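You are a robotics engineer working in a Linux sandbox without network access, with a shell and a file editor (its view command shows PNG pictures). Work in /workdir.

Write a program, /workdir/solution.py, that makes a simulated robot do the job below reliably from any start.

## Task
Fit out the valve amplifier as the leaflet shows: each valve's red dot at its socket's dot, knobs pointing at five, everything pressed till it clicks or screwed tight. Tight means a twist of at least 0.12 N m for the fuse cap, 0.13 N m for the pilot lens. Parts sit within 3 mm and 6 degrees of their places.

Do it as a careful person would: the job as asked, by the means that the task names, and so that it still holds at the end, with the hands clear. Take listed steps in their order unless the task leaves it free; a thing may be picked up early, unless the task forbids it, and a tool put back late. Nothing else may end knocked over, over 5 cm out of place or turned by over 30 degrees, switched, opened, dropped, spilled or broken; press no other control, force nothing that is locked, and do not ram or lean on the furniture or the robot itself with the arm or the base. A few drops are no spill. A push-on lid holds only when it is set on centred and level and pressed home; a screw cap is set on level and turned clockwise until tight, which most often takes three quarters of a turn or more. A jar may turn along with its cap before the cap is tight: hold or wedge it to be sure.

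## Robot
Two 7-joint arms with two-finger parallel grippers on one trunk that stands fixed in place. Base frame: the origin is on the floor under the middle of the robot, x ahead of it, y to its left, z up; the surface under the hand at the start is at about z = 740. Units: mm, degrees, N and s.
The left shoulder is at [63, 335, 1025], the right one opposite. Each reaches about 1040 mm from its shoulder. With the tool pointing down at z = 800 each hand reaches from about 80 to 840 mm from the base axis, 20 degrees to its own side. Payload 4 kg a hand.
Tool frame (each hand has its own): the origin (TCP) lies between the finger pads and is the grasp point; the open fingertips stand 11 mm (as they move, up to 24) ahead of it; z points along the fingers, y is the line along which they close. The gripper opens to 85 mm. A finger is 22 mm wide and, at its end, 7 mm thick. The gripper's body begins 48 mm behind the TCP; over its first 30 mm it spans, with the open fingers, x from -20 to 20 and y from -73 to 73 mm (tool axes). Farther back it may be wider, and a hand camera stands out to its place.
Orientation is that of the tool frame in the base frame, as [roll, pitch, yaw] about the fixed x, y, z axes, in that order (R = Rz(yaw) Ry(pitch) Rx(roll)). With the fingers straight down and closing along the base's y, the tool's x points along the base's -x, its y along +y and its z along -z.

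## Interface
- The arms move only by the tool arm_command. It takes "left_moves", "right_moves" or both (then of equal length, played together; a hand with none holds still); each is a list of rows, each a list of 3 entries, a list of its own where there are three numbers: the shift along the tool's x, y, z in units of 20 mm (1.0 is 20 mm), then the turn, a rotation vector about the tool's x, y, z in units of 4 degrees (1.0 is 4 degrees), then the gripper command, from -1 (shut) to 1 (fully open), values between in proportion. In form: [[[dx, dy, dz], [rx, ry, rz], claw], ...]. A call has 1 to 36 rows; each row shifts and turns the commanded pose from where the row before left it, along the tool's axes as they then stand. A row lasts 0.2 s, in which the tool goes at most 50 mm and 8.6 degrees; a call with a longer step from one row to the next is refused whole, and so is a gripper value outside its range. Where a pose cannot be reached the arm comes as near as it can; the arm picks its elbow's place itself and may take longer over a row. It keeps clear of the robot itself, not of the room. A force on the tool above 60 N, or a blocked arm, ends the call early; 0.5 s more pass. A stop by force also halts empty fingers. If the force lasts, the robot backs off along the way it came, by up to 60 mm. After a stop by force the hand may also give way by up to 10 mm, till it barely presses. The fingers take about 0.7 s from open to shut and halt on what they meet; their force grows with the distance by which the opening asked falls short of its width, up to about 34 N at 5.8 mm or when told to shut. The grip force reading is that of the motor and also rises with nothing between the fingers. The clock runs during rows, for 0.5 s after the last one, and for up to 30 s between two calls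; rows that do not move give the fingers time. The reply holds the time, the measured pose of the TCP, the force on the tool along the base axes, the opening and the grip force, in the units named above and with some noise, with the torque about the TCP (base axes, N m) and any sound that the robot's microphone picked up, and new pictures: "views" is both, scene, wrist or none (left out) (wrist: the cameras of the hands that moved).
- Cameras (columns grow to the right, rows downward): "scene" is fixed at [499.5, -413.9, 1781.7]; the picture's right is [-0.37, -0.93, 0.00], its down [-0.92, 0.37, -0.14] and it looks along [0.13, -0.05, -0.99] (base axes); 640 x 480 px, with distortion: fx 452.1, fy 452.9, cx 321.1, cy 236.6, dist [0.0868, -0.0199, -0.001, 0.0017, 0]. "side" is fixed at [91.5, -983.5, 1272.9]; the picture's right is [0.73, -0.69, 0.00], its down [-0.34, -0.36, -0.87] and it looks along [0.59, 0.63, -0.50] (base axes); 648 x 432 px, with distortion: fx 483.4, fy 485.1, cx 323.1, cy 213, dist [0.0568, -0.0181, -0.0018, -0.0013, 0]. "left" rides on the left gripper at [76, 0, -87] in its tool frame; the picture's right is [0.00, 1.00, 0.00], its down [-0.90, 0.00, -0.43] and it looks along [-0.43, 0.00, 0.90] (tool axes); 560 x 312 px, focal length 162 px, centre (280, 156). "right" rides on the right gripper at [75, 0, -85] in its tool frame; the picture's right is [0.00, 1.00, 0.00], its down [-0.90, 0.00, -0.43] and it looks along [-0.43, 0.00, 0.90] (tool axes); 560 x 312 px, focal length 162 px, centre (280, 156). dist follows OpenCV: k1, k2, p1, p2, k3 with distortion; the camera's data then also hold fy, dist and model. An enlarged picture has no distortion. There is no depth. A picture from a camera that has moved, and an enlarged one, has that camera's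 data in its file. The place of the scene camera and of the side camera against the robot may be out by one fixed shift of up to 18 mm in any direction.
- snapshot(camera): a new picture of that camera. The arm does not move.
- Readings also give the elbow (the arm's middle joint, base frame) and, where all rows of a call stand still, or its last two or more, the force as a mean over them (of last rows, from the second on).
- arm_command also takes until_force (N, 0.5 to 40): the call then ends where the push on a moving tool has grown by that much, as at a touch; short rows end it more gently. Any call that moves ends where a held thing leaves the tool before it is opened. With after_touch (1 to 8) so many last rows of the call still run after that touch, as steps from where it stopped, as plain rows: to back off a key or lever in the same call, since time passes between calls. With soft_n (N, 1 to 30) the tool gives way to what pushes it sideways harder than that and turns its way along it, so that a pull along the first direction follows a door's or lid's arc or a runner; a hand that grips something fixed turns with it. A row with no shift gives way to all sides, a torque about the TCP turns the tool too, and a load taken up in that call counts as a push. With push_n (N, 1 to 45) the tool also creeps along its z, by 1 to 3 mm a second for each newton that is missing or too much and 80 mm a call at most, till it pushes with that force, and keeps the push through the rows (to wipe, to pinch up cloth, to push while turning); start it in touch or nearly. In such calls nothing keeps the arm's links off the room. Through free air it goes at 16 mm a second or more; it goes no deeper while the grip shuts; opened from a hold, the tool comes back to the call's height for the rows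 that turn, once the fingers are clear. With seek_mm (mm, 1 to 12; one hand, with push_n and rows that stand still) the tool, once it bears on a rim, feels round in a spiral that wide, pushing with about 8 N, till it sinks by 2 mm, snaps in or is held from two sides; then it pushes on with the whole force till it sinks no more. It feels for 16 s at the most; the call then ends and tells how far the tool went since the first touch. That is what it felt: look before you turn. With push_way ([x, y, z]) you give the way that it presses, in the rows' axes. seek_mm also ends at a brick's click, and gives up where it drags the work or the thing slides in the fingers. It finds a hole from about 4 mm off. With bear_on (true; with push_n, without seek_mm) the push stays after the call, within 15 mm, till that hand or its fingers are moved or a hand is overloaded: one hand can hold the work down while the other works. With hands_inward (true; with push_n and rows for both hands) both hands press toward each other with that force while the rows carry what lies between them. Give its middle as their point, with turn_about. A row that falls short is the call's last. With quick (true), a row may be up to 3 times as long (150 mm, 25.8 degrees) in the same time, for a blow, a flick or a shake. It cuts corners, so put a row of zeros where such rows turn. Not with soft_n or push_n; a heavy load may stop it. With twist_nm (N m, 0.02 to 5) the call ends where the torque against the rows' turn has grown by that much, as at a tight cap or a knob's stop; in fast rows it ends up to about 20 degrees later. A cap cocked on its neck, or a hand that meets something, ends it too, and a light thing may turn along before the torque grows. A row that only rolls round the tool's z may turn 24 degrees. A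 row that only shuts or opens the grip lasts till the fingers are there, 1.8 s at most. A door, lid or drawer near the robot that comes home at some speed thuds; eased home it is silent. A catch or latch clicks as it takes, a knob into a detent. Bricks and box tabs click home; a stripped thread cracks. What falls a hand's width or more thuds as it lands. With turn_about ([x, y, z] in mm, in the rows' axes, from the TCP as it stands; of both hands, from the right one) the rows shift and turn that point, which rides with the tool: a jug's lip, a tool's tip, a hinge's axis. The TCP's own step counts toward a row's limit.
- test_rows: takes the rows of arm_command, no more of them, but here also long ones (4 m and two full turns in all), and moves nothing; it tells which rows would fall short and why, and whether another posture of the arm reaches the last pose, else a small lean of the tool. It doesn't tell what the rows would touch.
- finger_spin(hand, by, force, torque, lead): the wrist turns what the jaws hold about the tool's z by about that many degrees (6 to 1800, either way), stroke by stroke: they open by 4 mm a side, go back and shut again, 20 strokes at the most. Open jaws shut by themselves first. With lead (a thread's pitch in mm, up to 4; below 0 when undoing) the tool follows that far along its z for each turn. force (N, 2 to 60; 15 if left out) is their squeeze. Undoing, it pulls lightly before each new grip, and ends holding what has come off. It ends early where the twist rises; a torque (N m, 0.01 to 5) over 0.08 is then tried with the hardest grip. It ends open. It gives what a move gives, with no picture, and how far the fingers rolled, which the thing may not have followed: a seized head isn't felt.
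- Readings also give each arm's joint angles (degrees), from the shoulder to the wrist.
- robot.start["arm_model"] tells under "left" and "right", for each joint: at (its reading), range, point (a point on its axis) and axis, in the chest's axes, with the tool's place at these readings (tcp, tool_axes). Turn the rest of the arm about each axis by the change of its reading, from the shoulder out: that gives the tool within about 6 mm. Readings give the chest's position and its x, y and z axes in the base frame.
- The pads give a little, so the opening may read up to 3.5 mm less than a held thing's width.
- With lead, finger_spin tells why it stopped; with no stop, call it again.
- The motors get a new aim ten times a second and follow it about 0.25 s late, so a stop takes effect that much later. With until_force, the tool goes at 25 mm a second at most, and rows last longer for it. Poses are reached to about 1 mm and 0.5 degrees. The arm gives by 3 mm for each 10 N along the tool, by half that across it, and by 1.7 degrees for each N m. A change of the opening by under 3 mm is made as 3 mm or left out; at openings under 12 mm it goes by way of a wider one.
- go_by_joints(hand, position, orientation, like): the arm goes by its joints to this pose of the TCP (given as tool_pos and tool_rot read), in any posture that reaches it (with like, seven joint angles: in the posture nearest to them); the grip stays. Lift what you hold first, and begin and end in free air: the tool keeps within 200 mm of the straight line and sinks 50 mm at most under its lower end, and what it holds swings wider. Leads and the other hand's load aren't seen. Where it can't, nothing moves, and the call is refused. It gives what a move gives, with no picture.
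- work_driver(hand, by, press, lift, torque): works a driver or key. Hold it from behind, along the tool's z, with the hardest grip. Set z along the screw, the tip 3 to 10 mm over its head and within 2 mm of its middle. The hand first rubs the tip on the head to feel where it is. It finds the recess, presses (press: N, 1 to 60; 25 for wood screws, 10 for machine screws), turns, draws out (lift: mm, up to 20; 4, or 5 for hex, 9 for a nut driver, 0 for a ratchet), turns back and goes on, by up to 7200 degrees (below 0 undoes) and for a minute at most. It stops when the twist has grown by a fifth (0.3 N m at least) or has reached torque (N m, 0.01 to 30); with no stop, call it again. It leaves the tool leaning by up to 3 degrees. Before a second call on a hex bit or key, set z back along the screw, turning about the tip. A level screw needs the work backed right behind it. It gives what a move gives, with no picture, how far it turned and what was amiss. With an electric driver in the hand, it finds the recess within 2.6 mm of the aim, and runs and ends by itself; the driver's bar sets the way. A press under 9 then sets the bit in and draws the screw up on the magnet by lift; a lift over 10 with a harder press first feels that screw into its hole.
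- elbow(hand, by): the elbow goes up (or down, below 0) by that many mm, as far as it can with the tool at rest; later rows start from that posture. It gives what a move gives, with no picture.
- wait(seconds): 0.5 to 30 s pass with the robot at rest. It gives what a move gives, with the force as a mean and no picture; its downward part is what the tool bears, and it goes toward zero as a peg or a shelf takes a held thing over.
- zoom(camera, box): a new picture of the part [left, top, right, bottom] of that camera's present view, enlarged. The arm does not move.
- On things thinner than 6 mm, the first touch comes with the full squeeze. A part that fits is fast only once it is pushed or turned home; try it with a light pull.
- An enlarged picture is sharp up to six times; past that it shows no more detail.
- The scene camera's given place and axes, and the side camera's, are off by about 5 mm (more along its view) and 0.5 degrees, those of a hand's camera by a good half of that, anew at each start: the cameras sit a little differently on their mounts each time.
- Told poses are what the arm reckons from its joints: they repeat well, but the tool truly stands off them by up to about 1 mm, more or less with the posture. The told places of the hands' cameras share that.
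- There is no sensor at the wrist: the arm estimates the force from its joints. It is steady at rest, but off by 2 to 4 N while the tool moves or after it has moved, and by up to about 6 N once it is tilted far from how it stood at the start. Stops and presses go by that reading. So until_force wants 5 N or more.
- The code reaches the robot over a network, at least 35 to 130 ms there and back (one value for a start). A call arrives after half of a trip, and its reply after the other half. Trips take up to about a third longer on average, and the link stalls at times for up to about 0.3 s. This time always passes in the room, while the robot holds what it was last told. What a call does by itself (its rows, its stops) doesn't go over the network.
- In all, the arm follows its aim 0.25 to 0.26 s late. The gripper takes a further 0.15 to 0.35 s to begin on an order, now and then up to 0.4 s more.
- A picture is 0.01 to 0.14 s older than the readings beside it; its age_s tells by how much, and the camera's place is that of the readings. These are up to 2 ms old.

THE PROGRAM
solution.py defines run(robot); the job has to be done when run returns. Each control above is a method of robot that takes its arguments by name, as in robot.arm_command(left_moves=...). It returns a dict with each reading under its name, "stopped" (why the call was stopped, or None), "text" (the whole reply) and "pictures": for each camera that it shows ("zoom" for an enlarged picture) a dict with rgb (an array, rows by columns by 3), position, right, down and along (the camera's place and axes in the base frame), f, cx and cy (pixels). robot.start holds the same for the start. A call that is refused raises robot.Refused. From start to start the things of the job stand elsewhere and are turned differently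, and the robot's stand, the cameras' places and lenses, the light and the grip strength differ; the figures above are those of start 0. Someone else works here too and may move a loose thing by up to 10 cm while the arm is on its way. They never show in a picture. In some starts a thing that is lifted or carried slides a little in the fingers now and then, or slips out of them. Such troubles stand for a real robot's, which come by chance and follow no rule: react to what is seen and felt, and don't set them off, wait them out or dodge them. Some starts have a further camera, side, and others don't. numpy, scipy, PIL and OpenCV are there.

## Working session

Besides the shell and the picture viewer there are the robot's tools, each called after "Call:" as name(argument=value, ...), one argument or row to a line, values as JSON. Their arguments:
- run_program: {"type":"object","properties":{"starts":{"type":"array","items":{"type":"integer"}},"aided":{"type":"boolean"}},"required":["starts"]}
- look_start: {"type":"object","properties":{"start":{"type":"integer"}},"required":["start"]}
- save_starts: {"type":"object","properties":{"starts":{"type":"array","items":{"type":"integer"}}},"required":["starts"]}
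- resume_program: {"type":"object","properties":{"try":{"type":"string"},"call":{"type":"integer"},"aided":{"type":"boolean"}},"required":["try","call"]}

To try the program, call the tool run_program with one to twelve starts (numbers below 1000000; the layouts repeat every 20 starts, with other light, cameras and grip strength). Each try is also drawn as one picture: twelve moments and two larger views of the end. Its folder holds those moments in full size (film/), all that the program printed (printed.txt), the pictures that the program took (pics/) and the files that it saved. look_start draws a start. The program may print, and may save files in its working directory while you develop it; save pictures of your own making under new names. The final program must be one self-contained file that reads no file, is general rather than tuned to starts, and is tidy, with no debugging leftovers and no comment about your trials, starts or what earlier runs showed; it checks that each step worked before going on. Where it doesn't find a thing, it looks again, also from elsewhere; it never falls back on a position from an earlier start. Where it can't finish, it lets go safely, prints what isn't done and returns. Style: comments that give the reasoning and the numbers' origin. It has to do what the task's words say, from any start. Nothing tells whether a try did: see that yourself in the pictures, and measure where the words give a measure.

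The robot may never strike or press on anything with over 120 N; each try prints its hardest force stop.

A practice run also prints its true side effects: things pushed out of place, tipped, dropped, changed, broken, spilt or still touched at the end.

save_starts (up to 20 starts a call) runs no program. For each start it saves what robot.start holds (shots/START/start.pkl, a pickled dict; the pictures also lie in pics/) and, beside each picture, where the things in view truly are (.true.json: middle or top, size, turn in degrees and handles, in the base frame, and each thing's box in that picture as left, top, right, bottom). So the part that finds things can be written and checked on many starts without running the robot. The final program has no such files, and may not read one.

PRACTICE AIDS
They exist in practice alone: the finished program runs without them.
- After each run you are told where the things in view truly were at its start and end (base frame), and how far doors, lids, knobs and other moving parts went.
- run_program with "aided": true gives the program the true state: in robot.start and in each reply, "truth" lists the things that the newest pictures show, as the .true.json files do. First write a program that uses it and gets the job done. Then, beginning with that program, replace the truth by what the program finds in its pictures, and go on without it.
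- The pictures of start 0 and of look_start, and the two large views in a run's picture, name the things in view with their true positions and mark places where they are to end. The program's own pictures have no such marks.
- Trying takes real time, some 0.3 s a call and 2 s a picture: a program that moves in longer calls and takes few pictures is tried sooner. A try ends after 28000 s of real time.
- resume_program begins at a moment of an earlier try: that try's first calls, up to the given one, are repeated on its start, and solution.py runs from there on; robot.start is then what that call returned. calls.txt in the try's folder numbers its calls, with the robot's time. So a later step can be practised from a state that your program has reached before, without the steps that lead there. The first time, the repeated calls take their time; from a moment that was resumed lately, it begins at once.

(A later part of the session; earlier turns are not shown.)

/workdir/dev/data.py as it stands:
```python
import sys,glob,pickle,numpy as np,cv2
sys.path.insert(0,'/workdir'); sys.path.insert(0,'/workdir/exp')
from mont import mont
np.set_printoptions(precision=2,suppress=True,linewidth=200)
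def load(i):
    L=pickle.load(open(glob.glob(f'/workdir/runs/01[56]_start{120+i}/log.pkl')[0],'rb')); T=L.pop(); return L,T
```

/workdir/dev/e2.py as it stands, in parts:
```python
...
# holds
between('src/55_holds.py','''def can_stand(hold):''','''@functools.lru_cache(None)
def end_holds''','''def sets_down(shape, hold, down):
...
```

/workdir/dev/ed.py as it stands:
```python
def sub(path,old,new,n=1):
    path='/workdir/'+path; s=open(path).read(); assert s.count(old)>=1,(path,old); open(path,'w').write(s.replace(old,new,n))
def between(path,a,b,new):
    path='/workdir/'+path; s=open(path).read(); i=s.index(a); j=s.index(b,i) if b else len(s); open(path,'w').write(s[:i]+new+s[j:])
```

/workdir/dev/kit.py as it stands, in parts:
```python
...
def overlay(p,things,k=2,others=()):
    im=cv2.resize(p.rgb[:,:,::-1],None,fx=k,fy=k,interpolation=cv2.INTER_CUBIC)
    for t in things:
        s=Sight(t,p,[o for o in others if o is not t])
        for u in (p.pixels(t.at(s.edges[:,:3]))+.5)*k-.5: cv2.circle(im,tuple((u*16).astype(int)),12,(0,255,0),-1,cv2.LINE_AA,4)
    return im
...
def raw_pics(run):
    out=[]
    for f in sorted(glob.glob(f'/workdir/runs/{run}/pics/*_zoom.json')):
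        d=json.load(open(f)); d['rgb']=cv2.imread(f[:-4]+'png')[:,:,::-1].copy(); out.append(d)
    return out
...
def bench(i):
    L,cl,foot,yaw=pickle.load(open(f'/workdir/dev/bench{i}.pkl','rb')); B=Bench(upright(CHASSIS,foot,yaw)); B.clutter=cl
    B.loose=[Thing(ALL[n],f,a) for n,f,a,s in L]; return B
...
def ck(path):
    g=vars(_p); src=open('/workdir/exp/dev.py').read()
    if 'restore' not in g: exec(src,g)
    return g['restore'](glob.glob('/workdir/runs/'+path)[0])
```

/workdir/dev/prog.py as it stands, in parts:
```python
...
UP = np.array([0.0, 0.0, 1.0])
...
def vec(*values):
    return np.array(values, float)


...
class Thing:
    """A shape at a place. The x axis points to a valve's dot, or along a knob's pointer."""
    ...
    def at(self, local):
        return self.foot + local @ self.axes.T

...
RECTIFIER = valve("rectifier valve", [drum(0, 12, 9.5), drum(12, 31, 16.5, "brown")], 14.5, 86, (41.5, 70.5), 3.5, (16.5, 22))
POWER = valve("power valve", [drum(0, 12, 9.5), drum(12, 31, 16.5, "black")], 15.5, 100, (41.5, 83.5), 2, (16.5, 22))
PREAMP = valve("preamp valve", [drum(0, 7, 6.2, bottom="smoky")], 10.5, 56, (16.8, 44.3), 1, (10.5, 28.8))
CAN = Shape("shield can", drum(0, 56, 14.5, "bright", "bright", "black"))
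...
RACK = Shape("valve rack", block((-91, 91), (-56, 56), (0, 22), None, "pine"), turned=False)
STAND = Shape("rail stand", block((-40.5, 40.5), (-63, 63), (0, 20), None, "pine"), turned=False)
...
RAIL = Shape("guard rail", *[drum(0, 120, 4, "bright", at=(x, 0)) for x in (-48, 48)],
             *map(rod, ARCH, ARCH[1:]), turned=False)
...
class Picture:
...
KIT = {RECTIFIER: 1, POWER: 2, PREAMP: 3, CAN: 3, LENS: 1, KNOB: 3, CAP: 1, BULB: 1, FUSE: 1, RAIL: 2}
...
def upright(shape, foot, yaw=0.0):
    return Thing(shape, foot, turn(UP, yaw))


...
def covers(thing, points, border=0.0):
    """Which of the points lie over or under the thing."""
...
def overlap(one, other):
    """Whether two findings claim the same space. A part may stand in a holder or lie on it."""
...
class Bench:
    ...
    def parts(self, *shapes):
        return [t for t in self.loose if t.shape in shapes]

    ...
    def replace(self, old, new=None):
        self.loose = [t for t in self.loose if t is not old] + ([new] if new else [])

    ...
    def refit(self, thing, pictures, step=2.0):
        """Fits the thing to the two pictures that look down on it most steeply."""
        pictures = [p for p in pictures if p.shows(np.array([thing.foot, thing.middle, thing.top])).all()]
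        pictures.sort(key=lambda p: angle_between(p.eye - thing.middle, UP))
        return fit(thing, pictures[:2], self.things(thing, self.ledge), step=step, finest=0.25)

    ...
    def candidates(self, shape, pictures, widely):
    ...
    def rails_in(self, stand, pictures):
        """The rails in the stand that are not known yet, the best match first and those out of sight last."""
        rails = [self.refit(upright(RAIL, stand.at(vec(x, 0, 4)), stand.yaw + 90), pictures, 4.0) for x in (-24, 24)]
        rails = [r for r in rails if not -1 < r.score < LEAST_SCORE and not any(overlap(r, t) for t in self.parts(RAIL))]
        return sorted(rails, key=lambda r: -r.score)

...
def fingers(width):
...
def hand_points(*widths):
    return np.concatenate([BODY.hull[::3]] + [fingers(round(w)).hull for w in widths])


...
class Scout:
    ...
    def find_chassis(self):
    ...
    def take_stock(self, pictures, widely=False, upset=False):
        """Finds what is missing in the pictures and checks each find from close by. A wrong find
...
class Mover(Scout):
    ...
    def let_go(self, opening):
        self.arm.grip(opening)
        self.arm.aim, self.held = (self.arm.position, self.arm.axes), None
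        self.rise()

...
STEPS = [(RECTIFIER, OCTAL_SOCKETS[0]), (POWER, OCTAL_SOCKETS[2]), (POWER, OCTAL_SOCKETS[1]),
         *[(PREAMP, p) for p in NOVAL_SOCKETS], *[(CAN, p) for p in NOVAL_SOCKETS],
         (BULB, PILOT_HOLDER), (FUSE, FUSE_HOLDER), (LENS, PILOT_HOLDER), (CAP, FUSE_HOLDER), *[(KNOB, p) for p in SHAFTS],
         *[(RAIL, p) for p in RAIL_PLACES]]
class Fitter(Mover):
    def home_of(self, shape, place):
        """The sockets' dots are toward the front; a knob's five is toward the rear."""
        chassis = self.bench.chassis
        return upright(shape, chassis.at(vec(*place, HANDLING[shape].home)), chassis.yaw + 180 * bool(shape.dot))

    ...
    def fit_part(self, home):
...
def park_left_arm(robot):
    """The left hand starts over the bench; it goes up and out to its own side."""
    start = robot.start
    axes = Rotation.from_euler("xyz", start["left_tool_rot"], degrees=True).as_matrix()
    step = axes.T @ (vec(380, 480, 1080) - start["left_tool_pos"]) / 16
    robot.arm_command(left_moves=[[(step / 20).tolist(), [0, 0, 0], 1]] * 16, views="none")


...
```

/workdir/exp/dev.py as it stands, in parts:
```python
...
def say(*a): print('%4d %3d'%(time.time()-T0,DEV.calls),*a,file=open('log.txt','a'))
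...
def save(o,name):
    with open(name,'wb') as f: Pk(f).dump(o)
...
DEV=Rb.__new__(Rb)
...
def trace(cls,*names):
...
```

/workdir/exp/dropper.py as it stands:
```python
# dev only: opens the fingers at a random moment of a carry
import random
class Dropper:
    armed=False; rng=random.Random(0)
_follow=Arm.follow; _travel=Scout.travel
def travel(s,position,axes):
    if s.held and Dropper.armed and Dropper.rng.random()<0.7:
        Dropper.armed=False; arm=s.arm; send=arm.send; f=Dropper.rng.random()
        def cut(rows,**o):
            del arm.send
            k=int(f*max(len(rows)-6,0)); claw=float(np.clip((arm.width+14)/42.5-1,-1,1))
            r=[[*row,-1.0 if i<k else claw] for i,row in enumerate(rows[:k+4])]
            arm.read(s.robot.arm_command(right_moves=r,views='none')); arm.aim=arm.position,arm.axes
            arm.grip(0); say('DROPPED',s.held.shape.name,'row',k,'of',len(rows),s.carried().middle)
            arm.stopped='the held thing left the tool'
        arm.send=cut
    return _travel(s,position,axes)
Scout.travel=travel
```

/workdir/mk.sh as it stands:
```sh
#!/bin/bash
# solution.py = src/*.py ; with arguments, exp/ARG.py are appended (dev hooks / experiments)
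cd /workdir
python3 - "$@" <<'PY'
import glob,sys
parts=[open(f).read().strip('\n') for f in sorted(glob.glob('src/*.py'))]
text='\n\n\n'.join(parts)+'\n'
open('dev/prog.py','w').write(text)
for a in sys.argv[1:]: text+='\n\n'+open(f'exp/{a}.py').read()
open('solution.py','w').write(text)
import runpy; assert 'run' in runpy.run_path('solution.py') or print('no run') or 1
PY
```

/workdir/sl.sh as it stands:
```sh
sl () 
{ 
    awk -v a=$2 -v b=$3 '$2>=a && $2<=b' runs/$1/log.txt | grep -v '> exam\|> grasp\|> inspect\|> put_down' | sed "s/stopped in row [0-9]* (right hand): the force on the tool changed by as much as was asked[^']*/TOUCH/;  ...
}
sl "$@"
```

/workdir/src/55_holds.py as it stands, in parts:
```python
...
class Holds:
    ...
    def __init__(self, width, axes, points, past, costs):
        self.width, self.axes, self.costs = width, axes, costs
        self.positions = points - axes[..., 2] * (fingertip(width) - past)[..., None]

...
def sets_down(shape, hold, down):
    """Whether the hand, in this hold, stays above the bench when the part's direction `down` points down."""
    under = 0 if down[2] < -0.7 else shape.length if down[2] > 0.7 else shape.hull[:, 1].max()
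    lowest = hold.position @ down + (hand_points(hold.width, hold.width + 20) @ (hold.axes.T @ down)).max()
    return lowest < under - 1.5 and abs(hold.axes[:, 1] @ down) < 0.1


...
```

```bash
cd /workdir/dev; python3 - <<'E'
from ed import *
sub('src/55_holds.py','''    lowest = hold.position @ down + (hand_points(hold.width, hold.width + 20) @ (hold.axes.T @ down)).max()
''','''    points = hand_points(hold.width, hold.width + 20)
    lowest = hold.position @ down + (points @ (hold.axes.T @ down) - 0.06 * np.minimum(points[:, 2], 0)).max()  # it may be 3 degrees off
''')
E
cd ..; cat > exp/rec.py <<'E'
trace(Scout,'find_fallen')
def run(robot):
    DEV.__init__(robot); rng=Dropper.rng; rng.seed(int(robot.start['right_tool_pos'][0]*10)); small=rng.random()<SMALL
    try:
        park_left_arm(DEV); J=Fitter(DEV); J.take_stock(J.find_chassis())
        for st in STEPS[9 if small else 0:-2]:
            Dropper.armed=rng.random()<(0.3 if st[0] in (RECTIFIER,POWER,PREAMP,CAN) else 0.9 if small else 0.5)
            try: J.fit_part(J.home_of(*st))
            except Trouble as e:
                say('GAVE UP',e); save(J,'ck_%d.pkl'%DEV.calls)
                if J.held: J.let_go(J.arm.width+7)
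                for t in J.bench.parts(*KIT):
                    if t.upset: J.bench.replace(t); J.bench.fitted.append(t)
    except Exception: say('CRASH',traceback.format_exc()[-900:]); print('CRASH')
SMALL=0.6
E
sed -i "s/say('DROPPED',s.held.shape.name,'row',k,'of',len(rows),s.carried().middle)/say('DROPPED',s.held.shape.name,'row',k,'of',len(rows),s.carried().middle)/" exp/dropper.py; ./mk.sh dev job dropper rec
```

```text
(no output)
```

Call:
run_program(
  starts=[191,192,196,197],
  aided=true,
)

```text
start 191: the program ran to its end; ended at 1243 s after 578 calls; force stops 0; side effects: va can2 on the floor; picture: runs/041_start191/film.png
truly, at the start (base frame, mm): pilot bulb middle [614.0, -609.0, 752.0], turned -99.0 degrees; guard rail middle [781.0, -177.0, 814.0], turned -13.0 degrees; guard rail middle [828.0, -187.0, 814.0], turned -13.0 degrees; rectifier valve middle [662.0, -169.0, 791.0], turned -76.0 degrees; power valve middle [603.0, -158.0, 798.0], turned -141.0 degrees; power valve middle [544.0, -146.0, 798.0], turned -41.0 degrees; preamp valve middle [705.0, -231.0, 750.0], turned -15.0 degrees; shield can middle [566.0, -322.0, 754.0], turned 131.0 degrees; preamp valve middle [592.0, -213.0, 782.0], turned -56.0 degrees; shield can middle [446.0, -594.0, 754.0], turned 109.0 degrees; preamp valve middle [494.0, -158.0, 750.0], turned -27.0 degrees; shield can middle [457.0, -346.0, 754.0], turned 155.0 degrees; pointer knob middle [450.0, -482.0, 750.0], turned 73.0 degrees; pointer knob middle [531.0, -592.0, 750.0], turned 44.0 degrees; pointer knob middle [577.0, -730.0, 750.0], turned -104.0 degrees; fuse cap middle [544.0, -493.0, 750.0], turned -61.0 degrees
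truly, at the end (base frame, mm): pilot bulb middle [614.0, -609.0, 752.0], turned -99.0 degrees; guard rail middle [781.0, -177.0, 814.0], turned -13.0 degrees; guard rail middle [828.0, -187.0, 814.0], turned -13.0 degrees; rectifier valve middle [795.0, -443.0, 838.0], turned -91.0 degrees; power valve middle [795.0, -545.0, 845.0], turned -92.0 degrees; power valve middle [795.0, -494.0, 845.0], turned -91.0 degrees; preamp valve middle [734.0, -522.0, 823.0], turned -90.0 degrees; shield can middle [734.0, -470.0, 826.0], turned -75.0 degrees; preamp valve middle [734.0, -470.0, 823.0], turned -90.0 degrees; shield can middle [734.0, -522.0, 826.0], turned -103.0 degrees; preamp valve middle [734.0, -574.0, 823.0], turned -89.0 degrees; shield can middle [164.0, -531.0, 28.0], turned 17.0 degrees; pointer knob middle [451.0, -482.0, 750.0], turned 72.0 degrees; pointer knob middle [531.0, -592.0, 750.0], turned 44.0 degrees; pointer knob middle [577.0, -730.0, 750.0], turned -104.0 degrees; fuse cap middle [544.0, -493.0, 750.0], turned -61.0 degrees
CRASH

start 192: the program ran to its end; ended at 1647 s after 687 calls; force stops 0; side effects: none; picture: runs/041_start192/film.png
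truly, at the start (base frame, mm): pilot bulb middle [451.0, -473.0, 752.0], turned 17.0 degrees; guard rail middle [756.0, -219.0, 814.0], turned 22.0 degrees; guard rail middle [800.0, -201.0, 814.0], turned 22.0 degrees; rectifier valve middle [641.0, -134.0, 759.0], turned 71.0 degrees; power valve middle [590.0, -184.0, 798.0], turned -146.0 degrees; power valve middle [533.0, -168.0, 798.0], turned -46.0 degrees; preamp valve middle [679.0, -249.0, 750.0], turned -20.0 degrees; shield can middle [578.0, -366.0, 754.0], turned -159.0 degrees; preamp valve middle [575.0, -238.0, 782.0], turned -61.0 degrees; shield can middle [512.0, -486.0, 754.0], turned 20.0 degrees; preamp valve middle [459.0, -211.0, 750.0], turned 142.0 degrees; shield can middle [496.0, -394.0, 754.0], turned -142.0 degrees; pointer knob middle [592.0, -520.0, 750.0], turned -127.0 degrees; pointer knob middle [572.0, -627.0, 750.0], turned 19.0 degrees; pointer knob middle [455.0, -617.0, 750.0], turned 155.0 degrees; fuse cap middle [844.0, -747.0, 750.0], turned -116.0 degrees
truly, at the end (base frame, mm): pilot bulb middle [678.0, -390.0, 806.0], turned 39.0 degrees; guard rail middle [756.0, -219.0, 814.0], turned 22.0 degrees; guard rail middle [800.0, -201.0, 814.0], turned 22.0 degrees; rectifier valve middle [795.0, -443.0, 838.0], turned -90.0 degrees; power valve middle [795.0, -545.0, 845.0], turned -89.0 degrees; power valve middle [795.0, -494.0, 845.0], turned -91.0 degrees; preamp valve middle [734.0, -575.0, 823.0], turned -91.0 degrees; shield can middle [734.0, -574.0, 826.0], turned -45.0 degrees; shield can middle [734.0, -470.0, 826.0], turned 60.0 degrees; preamp valve middle [734.0, -522.0, 823.0], turned -90.0 degrees; shield can middle [734.0, -522.0, 826.0],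 turned 45.0 degrees; pointer knob middle [677.0, -460.0, 808.0], turned -89.0 degrees; pointer knob middle [677.0, -590.0, 808.0], turned -90.0 degrees; pointer knob middle [677.0, -525.0, 808.0], turned -90.0 degrees; fuse cap middle [728.0, -390.0, 807.0], turned -121.0 degrees; pilot lens middle [678.0, -390.0, 811.0], turned 113.0 degrees

start 196: the program ran to its end; ended at 2955 s after 1311 calls; force stops 0; side effects: none; picture: runs/041_start196/film.png
truly, at the start (base frame, mm): pilot bulb middle [584.0, -857.0, 752.0], turned -58.0 degrees; guard rail middle [797.0, -176.0, 814.0], turned 2.0 degrees; guard rail middle [845.0, -174.0, 814.0], turned 2.0 degrees; rectifier valve middle [705.0, -189.0, 791.0], turned -65.0 degrees; power valve middle [656.0, -112.0, 756.0], turned 131.0 degrees; power valve middle [470.0, -145.0, 756.0], turned 40.0 degrees; preamp valve middle [703.0, -286.0, 750.0], turned 81.0 degrees; shield can middle [410.0, -390.0, 754.0], turned 170.0 degrees; preamp valve middle [645.0, -245.0, 782.0], turned -45.0 degrees; shield can middle [742.0, -126.0, 754.0], turned 128.0 degrees; preamp valve middle [541.0, -226.0, 750.0], turned 1.0 degrees; shield can middle [602.0, -323.0, 754.0], turned 52.0 degrees; pointer knob middle [493.0, -489.0, 750.0], turned 27.0 degrees; pointer knob middle [553.0, -509.0, 750.0], turned -119.0 degrees; pointer knob middle [480.0, -617.0, 750.0], turned 80.0 degrees; fuse cap middle [572.0, -440.0, 750.0], turned -9.0 degrees
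truly, at the end (base frame, mm): glass fuse middle [728.0, -390.0, 798.0], turned -74.0 degrees; pilot bulb middle [678.0, -390.0, 806.0], turned -11.0 degrees; guard rail middle [797.0, -176.0, 814.0], turned 2.0 degrees; guard rail middle [845.0, -174.0, 814.0], turned 2.0 degrees; rectifier valve middle [705.0, -189.0, 791.0], turned -65.0 degrees; power valve middle [656.0, -112.0, 756.0], turned 131.0 degrees; power valve middle [470.0, -145.0, 756.0], turned 40.0 degrees; preamp valve middle [703.0, -286.0, 750.0], turned 81.0 degrees; shield can middle [410.0, -390.0, 754.0], turned 170.0 degrees; preamp valve middle [645.0, -245.0, 782.0], turned -45.0 degrees; shield can middle [742.0, -126.0, 754.0], turned 128.0 degrees; preamp valve middle [541.0, -226.0, 750.0], turned 1.0 degrees; shield can middle [602.0, -323.0, 754.0], turned 52.0 degrees; pointer knob middle [677.0, -460.0, 808.0], turned -90.0 degrees; pointer knob middle [677.0, -525.0, 808.0], turned -89.0 degrees; pointer knob middle [677.0, -590.0, 808.0], turned -88.0 degrees

start 197: the program ran to its end; ended at 20318 s after 6954 calls; force stops 0; side effects: none; picture: runs/041_start197/film.png
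truly, at the start (base frame, mm): glass fuse middle [619.0, -713.0, 760.0], turned -108.0 degrees; pilot bulb middle [469.0, -665.0, 752.0], turned -127.0 degrees; guard rail middle [798.0, -203.0, 814.0], turned 14.0 degrees; guard rail middle [845.0, -191.0, 814.0], turned 14.0 degrees; rectifier valve middle [721.0, -141.0, 783.0], turned -121.0 degrees; power valve middle [646.0, -124.0, 756.0], turned -111.0 degrees; power valve middle [422.0, -264.0, 756.0], turned 7.0 degrees; preamp valve middle [712.0, -259.0, 782.0], turned -121.0 degrees; shield can middle [529.0, -469.0, 754.0], turned -23.0 degrees; preamp valve middle [652.0, -258.0, 782.0], turned -46.0 degrees; shield can middle [502.0, -393.0, 754.0], turned 21.0 degrees; preamp valve middle [592.0, -257.0, 782.0], turned -76.0 degrees; shield can middle [573.0, -345.0, 754.0], turned -83.0 degrees; pointer knob middle [561.0, -531.0, 750.0], turned 176.0 degrees; pointer knob middle [571.0, -599.0, 750.0], turned 100.0 degrees; pointer knob middle [462.0, -514.0, 750.0], turned 12.0 degrees
truly, at the end (base frame, mm): glass fuse middle [697.0, -476.0, 797.0], turned -9.0 degrees; pilot bulb middle [678.0, -390.0, 806.0], turned -80.0 degrees; guard rail middle [798.0, -203.0, 814.0], turned 14.0 degrees; guard rail middle [845.0, -191.0, 814.0], turned 14.0 degrees; rectifier valve middle [795.0, -443.0, 838.0], turned -89.0 degrees; power valve middle [421.0, -570.0, 790.0], turned -84.0 degrees; power valve middle [795.0, -545.0, 845.0], turned -90.0 degrees; preamp valve middle [734.0, -574.0, 823.0], turned -91.0 degrees; shield can middle [734.0, -522.0, 826.0], turned -106.0 degrees; preamp valve middle [734.0, -470.0, 823.0], turned -90.0 degrees; shield can middle [734.0, -470.0, 826.0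], turned -90.0 degrees; preamp valve middle [734.0, -522.0, 823.0], turned -90.0 degrees; shield can middle [734.0, -574.0, 826.0], turned -45.0 degrees; pointer knob middle [677.0, -590.0, 808.0], turned -90.0 degrees; pointer knob middle [677.0, -525.0, 808.0], turned -91.0 degrees; pointer knob middle [677.0, -460.0, 808.0], turned -89.0 degrees
```

```bash
cd /workdir; cat > rl.sh <<'E'
#!/bin/bash
# recovery log: rl.sh RUN [fromcall] [tocall]
awk -v a=${2:-0} -v b=${3:-99999} '$2>=a && $2<=b' runs/$1/log.txt | awk '/DROPPED/{on=1} /> fit_part/{on=0} on||/ ! |GAVE|CRASH/' | grep -v 'arm_co\|finger\|> exam\|> grasp\|inspect\|> put_down\|< install\|> recover\|MOVED\|INHAND\|> make_room\|< make_room'"${G:+\\|$G}" | sed "s/ valve//g; s/ s0.00//g; s/array//g; s/'//g; s/  */ /g; s/\[ /[/g; s/ \]/]/g; s/^ *[0-9]* //; s/the held thing left the tool/DROP/" | cut -c1-${W:-125}
E
chmod +x rl.sh; ./rl.sh 041_start191; tail -12 runs/041_start191/log.txt | cut -c1-150;  ./rl.sh 041_start192
```

```text
323 DROPPED shield can row 17 of 25 [409.9 -613.1 819.7]
323 ! put_down DROP
323 ! restage DROP
324 > look_again shield can [409.9 -613.1 819.7] yaw80.5
341 < examine shield can [494.3 -602.2 755.] L59 s0.53 [T [-0.3 -0.8 -1.] y149.0 t90]
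358 < examine shield can [432.5 -547.6 755.] L92 s0.52 [T [0.5 -0.4 -1.] y-178.0 t90]
358 STOCK missing {}
358 > restage shield can [432.5 -547.6 755.] L92 s0.52 [T [0.5 -0.4 -1.] y-178.0 t90] ([-14.1 0. 38.3], A[0. 62. 0.], 29.00, 
379 < examine shield can [432.5 -547.7 755.] L92 s0.50 [T [0.5 -0.3 -1.] y-178.0 t90]
399 < examine shield can [445. -544.8 768.5] yaw90.0 s0.60 [T [0. -0.2 -0.5] y-90.0 t0]
399 > install shield can [445. -544.8 768.5] yaw90.0 s0.60 [T [0. -0.2 -0.5] y-90.0 t0] ([0. 0. 53.9], A[-120. 0. 0.], 29, 49
480 DROPPED shield can row 18 of 31 [441.8 -507.8 819.8]
480 ! put_down DROP
480 ! restage DROP
481 > look_again shield can [441.8 -507.8 819.8] yaw81.0
483 STOCK missing {shield can: 1}
483 > find_fallen shield can (pic) [439.4 -510.6 1074.8]
520 STOCK missing {shield can: 1}
520 > find_fallen shield can (pic, pic, pic, pic, pic, pic, pic, pic) [440.7 -510.3 1074.4]
538 go_by_ {hand: right, position: [488.8023721654637, -659.9839114805837, 997.5827812369009], orientation: [180.0, -14.99999
550 STOCK missing {shield can: 1}
550 > find_fallen shield can (pic, pic, pic, pic, pic, pic, pic, pic) [440.6 -510.1 1074.]
577 CRASH vel
        ^^^^^^^^^^^^^^^^^^^^^^^^^^^^^^^^^^^^^^^^^^^^^^^^^^^^^^^^^^^^^^^^^^^^^^^^^^^^^^^^^^^^^^^^^^^^^^^^^^^^^^^^^^^^^^^^^^^^^^^^
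        like=[float(q) for q in (azimuth_of(line), 45, 0, 70, q5, q6, q7)]))
        ^^^^^^^^^^^^^^^^^^^^^^^^^^^^^^^^^^^^^^^^^^^^^^^^^^^^^^^^^^^^^^^^^^^
  File "solution.py", line 1958, in g
    r=f(**k); s.calls+=1
           ~~~~~~~~~~~~^^
Refused: it found no way there; nothing moved

122 ! grasp the rectifier is no longer where it was
122 ! restage the rectifier is no longer where it was
440 DROPPED pilot bulb row 4 of 13 [602. -417.6 823.6]
440 ! install DROP
441 > look_again pilot bulb [602. -417.6 823.6] yaw9.8
452 < examine pilot bulb [537.5 -442. 752.7] yaw0.0 s1.52 [T [-0.5 0. -0.7] y24.0 t0]
452 STOCK missing {}
452 > install pilot bulb [537.5 -442. 752.7] yaw0.0 s1.52 [T [-0.5 0. -0.7] y24.0 t0] ([0. 0. 38.6], A[-15. 0. 0.], 10.50, 30
458 < examine pilot bulb [537.6 -442.2 752.7] yaw0.0 s1.78 [T [-0.6 0.2 -0.7] y24.0 t0]
528 DROPPED fuse cap row 11 of 20 [525.8 -584.2 797.6]
528 ! put_down DROP
528 ! restage DROP
529 > look_again fuse cap [525.8 -584.2 797.6] yaw60.1
541 < examine fuse cap [575. -588.8 749.9] L119 s0.72
541 STOCK missing {}
541 > restage fuse cap [575. -588.8 749.9] L119 s0.72 ([-19.2 0. 14.7], A[-180. -80. 0.], 19.40, 39.40)
563 < examine fuse cap [444.8 -545.5 748.9] L-135 s1.00 [T [0.2 0.5 1.1] y-45.0 t90]
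563 > restage fuse cap [444.8 -545.5 748.9] L-135 s1.00 [T [0.2 0.5 1.1] y-45.0 t90] ([-19.4 0. 23.2], A[0. 62. 0.], 19.40, 3
577 < examine fuse cap [444.8 -546. 749.9] L-135 s0.82 [T [0.2 1. 0.1] y-45.0 t90]
598 < examine fuse cap [446. -544.5 748.9] yaw0.0 s1.06 [T [-0. 0.5 1.1] y16.0 t0]
598 > install fuse cap [446. -544.5 748.9] yaw0.0 s1.06 [T [-0. 0.5 1.1] y16.0 t0] ([0. 0. 34.], A[-30. 0. 0.], 19.50, 39.50)
622 DROPPED knob row 3 of 10 [660.8 -470.1 847.9]
622 ! install DROP
623 > look_again knob [660.8 -470.1 847.9] yaw-6.2
634 < examine knob [602.8 -478.2 750.8] yaw-13.7 s1.11 [T [2.2 -0.8 -0.8] y-103.0 t0]
634 STOCK missing {}
634 > install knob [602.8 -478.2 750.8] yaw-13.7 s1.11 [T [2.2 -0.8 -0.8] y-103.0 t0] ([0. 0. 38.8], A[0. 0. 0.], 12, 32.00) 
640 < examine knob [603.2 -478.2 750.8] yaw-13.7 s1.69 [T [1.8 -0.8 -0.8] y-103.0 t0]
```

```bash
cd /workdir; G='STOCK missing {}' W=115 ./rl.sh 041_start196 | head -90
```

```text
118 DROPPED pilot bulb row 0 of 21 [595.9 -801.8 799.7]
118 ! install DROP
119 > look_again pilot bulb [595.9 -801.8 799.7] yaw5.6
132 < examine pilot bulb [585.2 -857.7 753.5] yaw0.0 s1.52 [T [-1.2 -0.3 -1.5] y-56.0 t0]
132 > install pilot bulb [585.2 -857.7 753.5] yaw0.0 s1.52 [T [-1.2 -0.3 -1.5] y-56.0 t0] ([-2. 2. 38.5], A[-45. 8.
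170 ! grasp the pilot lens is no longer where it was
170 ! restage the pilot lens is no longer where it was
545 DROPPED fuse cap row 0 of 11 [616.1 -424.5 826.8]
545 ! install DROP
546 > look_again fuse cap [616.1 -424.5 826.8] yaw4.3
557 < examine fuse cap [570.8 -438.7 749.7] L8 s0.87
557 > restage fuse cap [570.8 -438.7 749.7] L8 s0.87 ([-10.9 -4. -10.3], A[20. 160. -0.], 19.40, 39.40)
579 < examine fuse cap [446.3 -569.5 749.2] L147 s0.91 [T [-0.3 -0.5 0.8] y-18.0 t0]
579 > restage fuse cap [446.3 -569.5 749.2] L147 s0.91 [T [-0.3 -0.5 0.8] y-18.0 t0] ([-0. -0. -10.], A[40. 180. -0
601 < examine fuse cap [446.8 -570.2 750.] L-59 s0.99 [T [-0.8 -0.8 0.] y-18.0 t0]
601 > restage fuse cap [446.8 -570.2 750.] L-59 s0.99 [T [-0.8 -0.8 0.] y-18.0 t0] ([-3.4 -19.2 -7.9], A[80. 145. 0
615 < examine fuse cap [446.8 -570. 749.7] L-48 s0.98 [T [-0.8 -1. 0.3] y-18.0 t0]
637 < examine fuse cap [443.3 -569.6 750.7] L-106 s0.84
637 > restage fuse cap [443.3 -569.6 750.7] L-106 s0.84 ([-19.4 0. 23.2], A[0. 62. 0.], 19.40, 39.40)
651 < examine fuse cap [443.3 -569.5 750.7] L-104 s0.81
671 < examine fuse cap [446.9 -568.7 749.2] L180 s0.99 [T [0.1 -0.3 0.8] y116.0 t0]
671 > restage fuse cap [446.9 -568.7 749.2] L180 s0.99 [T [0.1 -0.3 0.8] y116.0 t0] ([-0. -0. -8.7], A[20. 180. 0.]
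693 < examine fuse cap [445.6 -569.7 750.] L-18 s0.96 [T [-0.6 -1.3 0.] y101.0 t0]
693 > restage fuse cap [445.6 -569.7 750.] L-18 s0.96 [T [-0.6 -1.3 0.] y101.0 t0] ([-0. -0. -7.8], A[40. 180. -0.]
715 < examine fuse cap [444.6 -568.5 749.] L-172 s0.98 [T [0.4 -1.5 1.] y101.0 t0]
715 > restage fuse cap [444.6 -568.5 749.] L-172 s0.98 [T [0.4 -1.5 1.] y101.0 t0] ([-0. -0. -10.], A[40. 180. -0.]
737 < examine fuse cap [446.6 -569.7 750.] L-10 s0.96 [T [-0.6 -1.3 0.] y102.0 t0]
737 > restage fuse cap [446.6 -569.7 750.] L-10 s0.96 [T [-0.6 -1.3 0.] y102.0 t0] ([-18.3 -6.7 -7.9], A[20. 145. -
751 < examine fuse cap [446.3 -569.7 750.2] L-15 s0.97 [T [-0.3 -1.3 -0.2] y102.0 t0]
772 < examine fuse cap [444.4 -570.5 750.7] L-104 s0.93
772 > restage fuse cap [444.4 -570.5 750.7] L-104 s0.93 ([-19.4 0. 23.2], A[0. 62. 0.], 19.40, 39.40)
786 < examine fuse cap [444.2 -570.2 750.7] L-104 s0.94
806 < examine fuse cap [447.4 -568.7 749.2] L143 s0.98 [T [-0.4 -0.3 0.8] y174.0 t0]
806 > restage fuse cap [447.4 -568.7 749.2] L143 s0.98 [T [-0.4 -0.3 0.8] y174.0 t0] ([-0. -0. -10.], A[40. 180. -0
820 < examine fuse cap [447.9 -568.5 749.7] L-40 s0.99 [T [-0.9 -0.5 0.3] y174.0 t0]
841 < examine fuse cap [445.8 -570.5 750.] L-51 s0.96 [T [-0.8 -0.5 0.] y174.0 t0]
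841 > restage fuse cap [445.8 -570.5 750.] L-51 s0.96 [T [-0.8 -0.5 0.] y174.0 t0] ([-3.4 -19.2 -7.9], A[80. 145. 0
855 < examine fuse cap [445.9 -570.4 751.2] L14 s0.83 [T [-0.9 -0.6 -1.2] y174.0 t0]
876 < examine fuse cap [446.7 -570.9 750.7] L-106 s0.82
876 > restage fuse cap [446.7 -570.9 750.7] L-106 s0.82 ([-19.4 0. 23.2], A[0. 62. 0.], 19.40, 39.40)
890 < examine fuse cap [447.2 -571. 750.7] L-105 s0.83
910 < examine fuse cap [446.1 -569.5 749.5] L125 s0.95 [T [-0.1 -0.5 0.5] y-95.0 t0]
910 > restage fuse cap [446.1 -569.5 749.5] L125 s0.95 [T [-0.1 -0.5 0.5] y-95.0 t0] ([-0. -0. -10.], A[40. 180. -0
932 < examine fuse cap [446.3 -569.2 749.5] L-44 s0.97 [T [-0.3 -0.8 0.5] y-96.0 t0]
932 > restage fuse cap [446.3 -569.2 749.5] L-44 s0.97 [T [-0.3 -0.8 0.5] y-96.0 t0] ([-8.9 -7.5 -10.3], A[40. 160.
946 < examine fuse cap [446.1 -569.1 751.2] L21 s0.84 [T [-0.1 -0.9 -1.2] y-96.0 t0]
967 < examine fuse cap [446.3 -570. 750.] L-30 s1.00 [T [-1.3 -1. 0.] y-96.0 t0]
967 > restage fuse cap [446.3 -570. 750.] L-30 s1.00 [T [-1.3 -1. 0.] y-96.0 t0] ([-14.9 -12.5 -7.9], A[40. 145. 0.
981 < examine fuse cap [446.1 -570. 751.2] L26 s0.85 [T [-1.1 -1. -1.2] y-96.0 t0]
1003 < examine fuse cap [446. -566.1 750.7] L-134 s0.82 [T [0. -0.9 -0.7] y135.0 t90]
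1003 ! fit_part the fuse cap cant be brought into a hold that fits it
1003 GAVE UP the fuse cap cant be brought into a hold that fits it
1011 DROPPED knob row 2 of 10 [634.3 -474.6 842.5]
1011 ! install DROP
1012 > look_again knob [634.3 -474.6 842.5] yaw-9.4
1023 < examine knob [562.4 -446. 749.8] L-145 s1.11 [T [-0.4 1. 0.2] y-169.0 t126]
1023 > install knob [494.3 -489.6 751.6] yaw116.9 s1.66 [T [-1.3 0.6 -1.6] y27.0 t0] ([0. 0. 38.8], A[0. 0. 0.], 12
1047 DROPPED knob row 16 of 32 [606.2 -553.7 817.4]
1047 ! install DROP
1048 > look_again knob [606.2 -553.7 817.4] yaw-67.5
1059 < examine knob [583.2 -503.2 749.6] L-78 s1.14 [T [-0.2 1.2 0.4] y-168.0 t180]
1059 > restage knob [562.4 -446. 749.8] L-145 s1.11 [T [-0.4 1. 0.2] y-169.0 t126] ([-4.5 -17.9 4.9], A[-104. -120.
1080 < examine knob [491. -530.6 752.] L-45 s0.44 [T [-2. 0.6 -2.] y-166.0 t126]
1080 > restage knob [491. -530.6 752.] L-45 s0.44 [T [-2. 0.6 -2.] y-166.0 t126] ([-8.8 -15.3 23.4], A[60. 70. -0.]
1094 < examine knob [491.5 -530.6 746.3] L-104 s0.50 [T [-2.5 0.6 3.7] y-166.0 t126]
1094 ! grasp the knob is no longer where it was
1094 ! restage the knob is no longer where it was
1094 > look_again knob [491. -530.6 752.] L-45 s0.44 [T [-2. 0.6 -2.] y-166.0 t126]
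1105 < examine knob [490. -530.6 749.5] L-142 s1.04 [T [-1. 0.6 0.5] y-166.0 t126]
1105 > restage knob [490. -530.6 749.5] L-142 s1.04 [T [-1. 0.6 0.5] y-166.0 t126] ([-7.1 -21.8 8.8], A[72. 80. 0.]
1116 ! put_down the knob did not come down on the bench
1116 ! restage the knob did not come down on the bench
1117 > look_again knob [496.5 -518.7 757.1] L75 [T [-4.5 -8.3 -3.1] y-156.0 t64]
1129 < examine knob [504. -526.3 746.1] L-56 s0.53 [T [0. -0.7 3.9] y-10.0 t126]
1129 > restage knob [504. -526.3 746.1] L-56 s0.53 [T [0. -0.7 3.9] y-10.0 t126] ([-16.6 6. -6.6], A[-20. 145. -0.]
1142 < examine knob [504.8 -524.1 751.6] L118 s0.49 [T [-0.8 -2.9 -1.6] y-10.0 t126]
1142 ! grasp the knob is no longer where it was
1142 ! restage the knob is no longer where it was
1142 > look_again knob [504. -526.3 746.1] L-56 s0.53 [T [0. -0.7 3.9] y-10.0 t126]
1153 < examine knob [502.7 -524.6 745.6] L-67 s0.52 [T [1.3 -2.4 4.4] y-10.0 t126]
1153 > restage knob [502.7 -524.6 745.6] L-67 s0.52 [T [1.3 -2.4 4.4] y-10.0 t126] ([-17.9 -6.5 -7.1], A[20. 145. -
1163 ! put_down the knob did not come down on the bench
1163 ! restage the knob did not come down on the bench
1164 > look_again knob [496. -518.9 757.2] L-135 [T [-6. -7.1 -5.2] y38.0 t90]
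1175 < examine knob [492. -524.1 750.3] L-52 s0.95 [T [-2. -1.9 1.7] y38.0 t90]
1175 > restage knob [492. -524.1 750.3] L-52 s0.95 [T [-2. -1.9 1.7] y38.0 t90] ([9. -16.2 14.9], A[119. 80. -0.], 
1196 < examine knob [492.8 -520.6 750.6] L75 s0.98 [T [1.2 -1.4 1.4] y165.0 t90]
1196 > restage knob [492.8 -520.6 750.6] L75 s0.98 [T [1.2 -1.4 1.4] y165.0 t90] ([9.1 -16.4 23.4], A[119. 62. 0.],
1219 < examine knob [496.9 -519.1 749.6] yaw107.9 s0.98 [T [0.1 2.1 0.4] y18.0 t0]
1219 > install knob [496.9 -519.1 749.6] yaw107.9 s0.98 [T [0.1 2.1 0.4] y18.0 t0] ([0. 0. 38.8], A[0. 0. 0.], 12, 
```

```bash
cd /workdir; grep -n "DROPPED\|GAVE\|> fit_part" runs/041_start197/log.txt | cut -d: -f2- | cut -c1-90 | sed 's/  */ /g' | grep -B1 "DROPPED\|GAVE"; grep ' ! ' runs/041_start197/log.txt | cut -d'!' -f2 | sort | uniq -c | sort -rn | head
```

```text
 201 160 > fit_part power valve [ 794.6 -494.2 845.2] yaw180.0 s0.00
2539 1077 GAVE UP no power valve is to be seen
--
2755 1266 > fit_part fuse [ 727.6 -390.2 798. ] yaw-0.0 s0.00
2762 1274 DROPPED fuse row 8 of 15 [ 717.8 -416.6 867.4]
12174 5520 GAVE UP the fingers can't get at the fuse
--
12256 5550 > fit_part fuse cap [ 727.6 -390.2 806.9] yaw-0.0 s0.00
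12261 5558 DROPPED fuse cap row 5 of 15 [ 592.6 -636.5 797.5]
13464 6057 > fit_part knob [ 674.6 -460.2 808.1] yaw-0.0 s0.00
13470 6065 DROPPED knob row 7 of 18 [ 633.8 -484.6 827.7]
--
14242 6470 > fit_part knob [ 674.6 -590.2 808.1] yaw-0.0 s0.00
14289 6504 DROPPED knob row 6 of 16 [ 470.5 -521.9 803.3]
     15  make_room the fingers can't get at the fuse
      2  restage the held thing left the tool
      2  put_down the held thing left the tool
      2  install the held thing left the tool
      1  fit_part the fingers can't get at the fuse
      1  fit_part no power valve is to be seen
```

```bash
cd /workdir; grep -n "STOCK" runs/041_start197/log.txt | head -3; ./sl.sh 041_start197 160 260 | cut -c1-170 | head -30; echo; ./sl.sh 041_start197 1274 1420 | cut -c1-150 | head -24; awk '$2>=1274 && $2<=5520' runs/041_start197/log.txt | grep -c "> examine"; awk '$2>=1274 && $2<=5520' runs/041_start197/log.txt | grep "< examine" | cut -c1-110 | head -20
```

```text
33: 147 108 STOCK missing {'rail stand': 1, 'guard rail': 2}
81: 237 204 STOCK missing {'rail stand': 1, 'rectifier valve': -1, 'power valve': 1, 'guard rail': 2}
95: 531 315 STOCK missing {'rail stand': 1, 'rectifier valve': -1, 'power valve': 1, 'guard rail': 2}
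160 < inspect power [794.5 -545.3 845.2] yaw180.0 [T [0.5 0.3 -0.2] y-90.0 t0]
160 < install True
160 > fit_part power [794.6 -494.2 845.2] yaw180.0
160 > restage power [644.7 -124.1 756.8] L-25 s1.22 [T [1.3 0.1 -0.8] y-111.0 t92] ([-14.6 0. 60.2], A[0. 70. 0.], 33.00, 53.00)
165 {until_force: 8} [654.4 -128.7 771.7] F [-0.8 1.1 0.6] w 52.7 []
169 INHAND power A [74.9 69.9 0.] w 31.6 [(([0.3, 0.2, 0.7]), -84.0, 0)] yaw 75
170 {until_force: 5} [416.8 -585.2 800.] F [-2.4 3.7 1.8] w 31.6 [TOUCH]
177 < examine rectifier [420. -570.7 782.9] yaw-173.7 s0.95 [T [1. 0.7 7.1] y-84.0 t0]
177 > recover no power is to be seen
177 > look_again
194 go_by_ {hand: right, position: [548.5324154284506, -830.1, 997.2519881430468], orientation: [180.0, -14.999999999999996, 0.0]} [548.4 -830.5 996.6] F [-2.2 2.5 -0.3] 
204 STOCK missing {rail stand: 1, rectifier: -1, power: 1, guard rail: 2}
204 > find_fallen power (pic, pic, pic, pic, pic, pic, pic, pic) [739.6 -490.2 793.5]
232 > find_fallen guard rail (pic, pic, pic, pic, pic, pic, pic, pic) [739.6 -490.2 793.5]
260 > find_fallen guard rail (pic, pic, pic, pic, pic, pic, pic, pic) [739.6 -490.2 793.5]

1274 DROPPED fuse row 8 of 15 [717.8 -416.6 867.4]
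1274 ! install the held thing left the tool
1274 > recover the held thing left the tool
1275 > look_again fuse [717.8 -416.6 867.4] yaw27.4
1277 STOCK missing {rail stand: 1, rectifier: -1, power: 1, fuse: 1, guard rail: 2}
1277 > find_fallen power (pic) [716. -416.9 1125.9]
1314 > find_fallen fuse (pic) [716. -416.9 1125.9]
1350 < examine fuse [707.5 -473.5 792.1] L-150 s0.29 [T [-10.5 -2.5 4.9] y-9.0 t90]
1350 > find_fallen guard rail (pic) [716. -416.9 1125.9]
1386 > find_fallen guard rail (pic) [716. -416.9 1125.9]
380
2841 1350 < examine fuse [ 707.5 -473.5  792.1] L-150 s0.29 [T  [-10.5  -2.5   4.9] y-9.0 t90]
3124 1473 < examine power valve [ 732.7 -520.9  804.6] yaw0.0 s0.45 [T  [ 1.3 -1.1 18.4] y-90.0 t0]
3389 1617 < examine power valve [ 731.7 -522.   804.6] yaw0.1 s0.44 [T  [ 2.3 -0.  18.4] y-90.0 t0]
3640 1753 < examine power valve [ 732.1 -522.7  804.6] yaw0.0 s0.39 [T  [ 1.9  0.7 18.4] y-90.0 t0]
3909 1897 < examine power valve [ 731.1 -469.2  805.4] yaw0.1 s0.42 [T  [ 2.9 -0.8 17.6] y-90.0 t0]
4250 2034 < examine power valve [ 733.  -521.   804.4] yaw-0.1 s0.46 [T  [ 1.  -1.  18.6] y-90.0 t0]
4510 2160 < examine power valve [ 732.8 -520.7  803.9] yaw-0.0 s0.43 [T  [ 1.2 -1.3 19.1] y-90.0 t0]
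4888 2302 < examine power valve [ 732.7 -468.7  804.6] yaw0.0 s0.42 [T  [ 1.3 -1.3 18.4] y-90.0 t0]
5111 2428 < examine power valve [ 732.2 -470.5  804.4] yaw-0.0 s0.45 [T  [ 1.8  0.5 18.6] y-90.0 t0]
5450 2564 < examine power valve [ 732.1 -468.9  804.9] yaw-0.0 s0.42 [T  [ 1.9 -1.1 18.1] y-90.0 t0]
5656 2683 < examine power valve [ 732.9 -522.6  804.1] yaw-0.1 s0.44 [T  [ 1.1  0.6 18.9] y-90.0 t0]
6216 2965 < examine power valve [ 732.  -520.3  805.4] yaw0.1 s0.43 [T  [ 2.  -1.7 17.6] y-90.0 t0]
6600 3107 < examine power valve [ 732.6 -522.2  803.4] yaw0.1 s0.34 [T  [ 1.4  0.2 19.6] y-90.0 t0]
7218 3370 < examine power valve [ 732.6 -469.   804.1] yaw-0.0 s0.43 [T  [ 1.4 -1.  18.9] y-90.0 t0]
7477 3489 < examine power valve [ 732.2 -523.1  804.6] yaw-0.1 s0.40 [T  [ 1.8  1.1 18.4] y-90.0 t0]
7827 3642 < examine power valve [ 732.6 -521.9  804.1] yaw0.0 s0.42 [T  [ 1.4 -0.1 18.9] y-90.0 t0]
8168 3775 < examine power valve [ 732.2 -520.4  804.9] yaw0.1 s0.44 [T  [ 1.8 -1.6 18.1] y-90.0 t0]
8506 3917 < examine power valve [ 731.8 -522.8  805.1] yaw-0.0 s0.45 [T  [ 2.2  0.8 17.9] y-90.0 t0]
8760 4043 < examine power valve [ 731.3 -521.9  805.1] yaw-0.0 s0.44 [T  [ 2.7 -0.1 17.9] y-90.0 t0]
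9093 4185 < examine power valve [ 731.7 -469.5  805.1] yaw0.0 s0.43 [T  [ 2.3 -0.5 17.9] y-90.0 t0]
```

```bash
cd /workdir/dev; cat t31.py | head -20; cat > t40.py <<'E'
from kit import *
J=ck('041_start197/ck_108.pkl'); B=J.bench
P=[Picture(d,J.arm.camera) for d in raw_pics('041_start197')[:12]]
for p in P:
    R=p.told_axes@np.array([[0,-.902,-.431],[1,0,0],[0,-.431,.902]]).T; p.hand=Thing(fingers(85),p.told_eye-R@vec(75,0,-85),R)
C=B.candidates(STAND,P,False); F=[B.refit(t,P,4.) for t in C]
for t in F: print(t.foot,'%.0f %.2f'%(t.yaw,t.score),covers(B.ledge,t.at(t.shape.hull),-6).any(),[o.shape.name for o in B.loose if overlap(t,o)],[round(r.score,2) for r in B.rails_in(t,P)])
T=upright(STAND,vec(821.5,-197,B.level),14); r=B.refit(T,P,2.); print(r.foot,r.yaw,r.score,covers(B.ledge,r.at(r.shape.hull),-6).any(),[B.refit(upright(RAIL,r.at(vec(x,0,4)),r.yaw+90),P,4.).score for x in (-24,24)], B.chassis.foot,B.chassis.yaw)
cv2.imwrite('/workdir/v/a.png',overlay(P[11],[r]+B.parts(RACK),2))
E
python3 t40.py
```

```text
from kit import *
import re
def zooms(run):
    calls=[int(l.split()[0]) for l in open(f'/workdir/runs/{run}/calls.txt') if l.strip().endswith('zoom')]
    fs=sorted(glob.glob(f'/workdir/runs/{run}/pics/*_zoom.json'),key=lambda f:int(os.path.basename(f).split('_')[0]))
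    assert len(calls)==len(fs),(len(calls),len(fs))
    return dict(zip(calls,fs))
def raw(f):
    d=json.load(open(f)); d['rgb']=cv2.imread(f[:-4]+'png')[:,:,::-1].copy(); return d
if __name__=='__main__':
  D=[]
  for run in sorted(os.path.basename(r) for r in glob.glob('/workdir/runs/03[89]_start*')):
    try: Z=zooms(run)
    except AssertionError as e: print(run,e); continue
    cks=sorted(glob.glob(f'/workdir/runs/{run}/ck_*.pkl'),key=lambda f:int(f.split('_')[-1][:-4]))
    if not cks: continue
    J=ck(cks[0].split('runs/')[1]); cam=J.arm.camera; ch=J.bench.chassis
    for l in open(f'/workdir/runs/{run}/log.txt'):
        m=re.match(r'\s*\d+\s+(\d+) < inspect (\w+) valve \[([^\]]*)\] yaw(\S+) .*\[T +\[([^\]]*)\] y(\S+) t(\d+)',l)
        if m:
[ 821.6 -197.4  740. ] 13 1.45 True [] [np.float64(1.38), np.float64(1.3)]
[ 821.6 -197.4  740. ] -167 1.45 True [] [np.float64(1.37), np.float64(1.3)]
[ 824.6 -198.9  740. ] 71 0.61 True [] []
[ 787.6 -199.4  740. ] 110 0.31 False [] []
[ 821.6 -197.4  740. ] 13 1.45 True [] [np.float64(1.38), np.float64(1.3)]
[ 821.5 -197.2  740. ] 13.241713887698522 1.4494052802296773 True [np.float64(1.3010187790920318), np.float64(1.376917727104755)] [ 739.6 -490.2  793.5] -0.001567319664538948
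```

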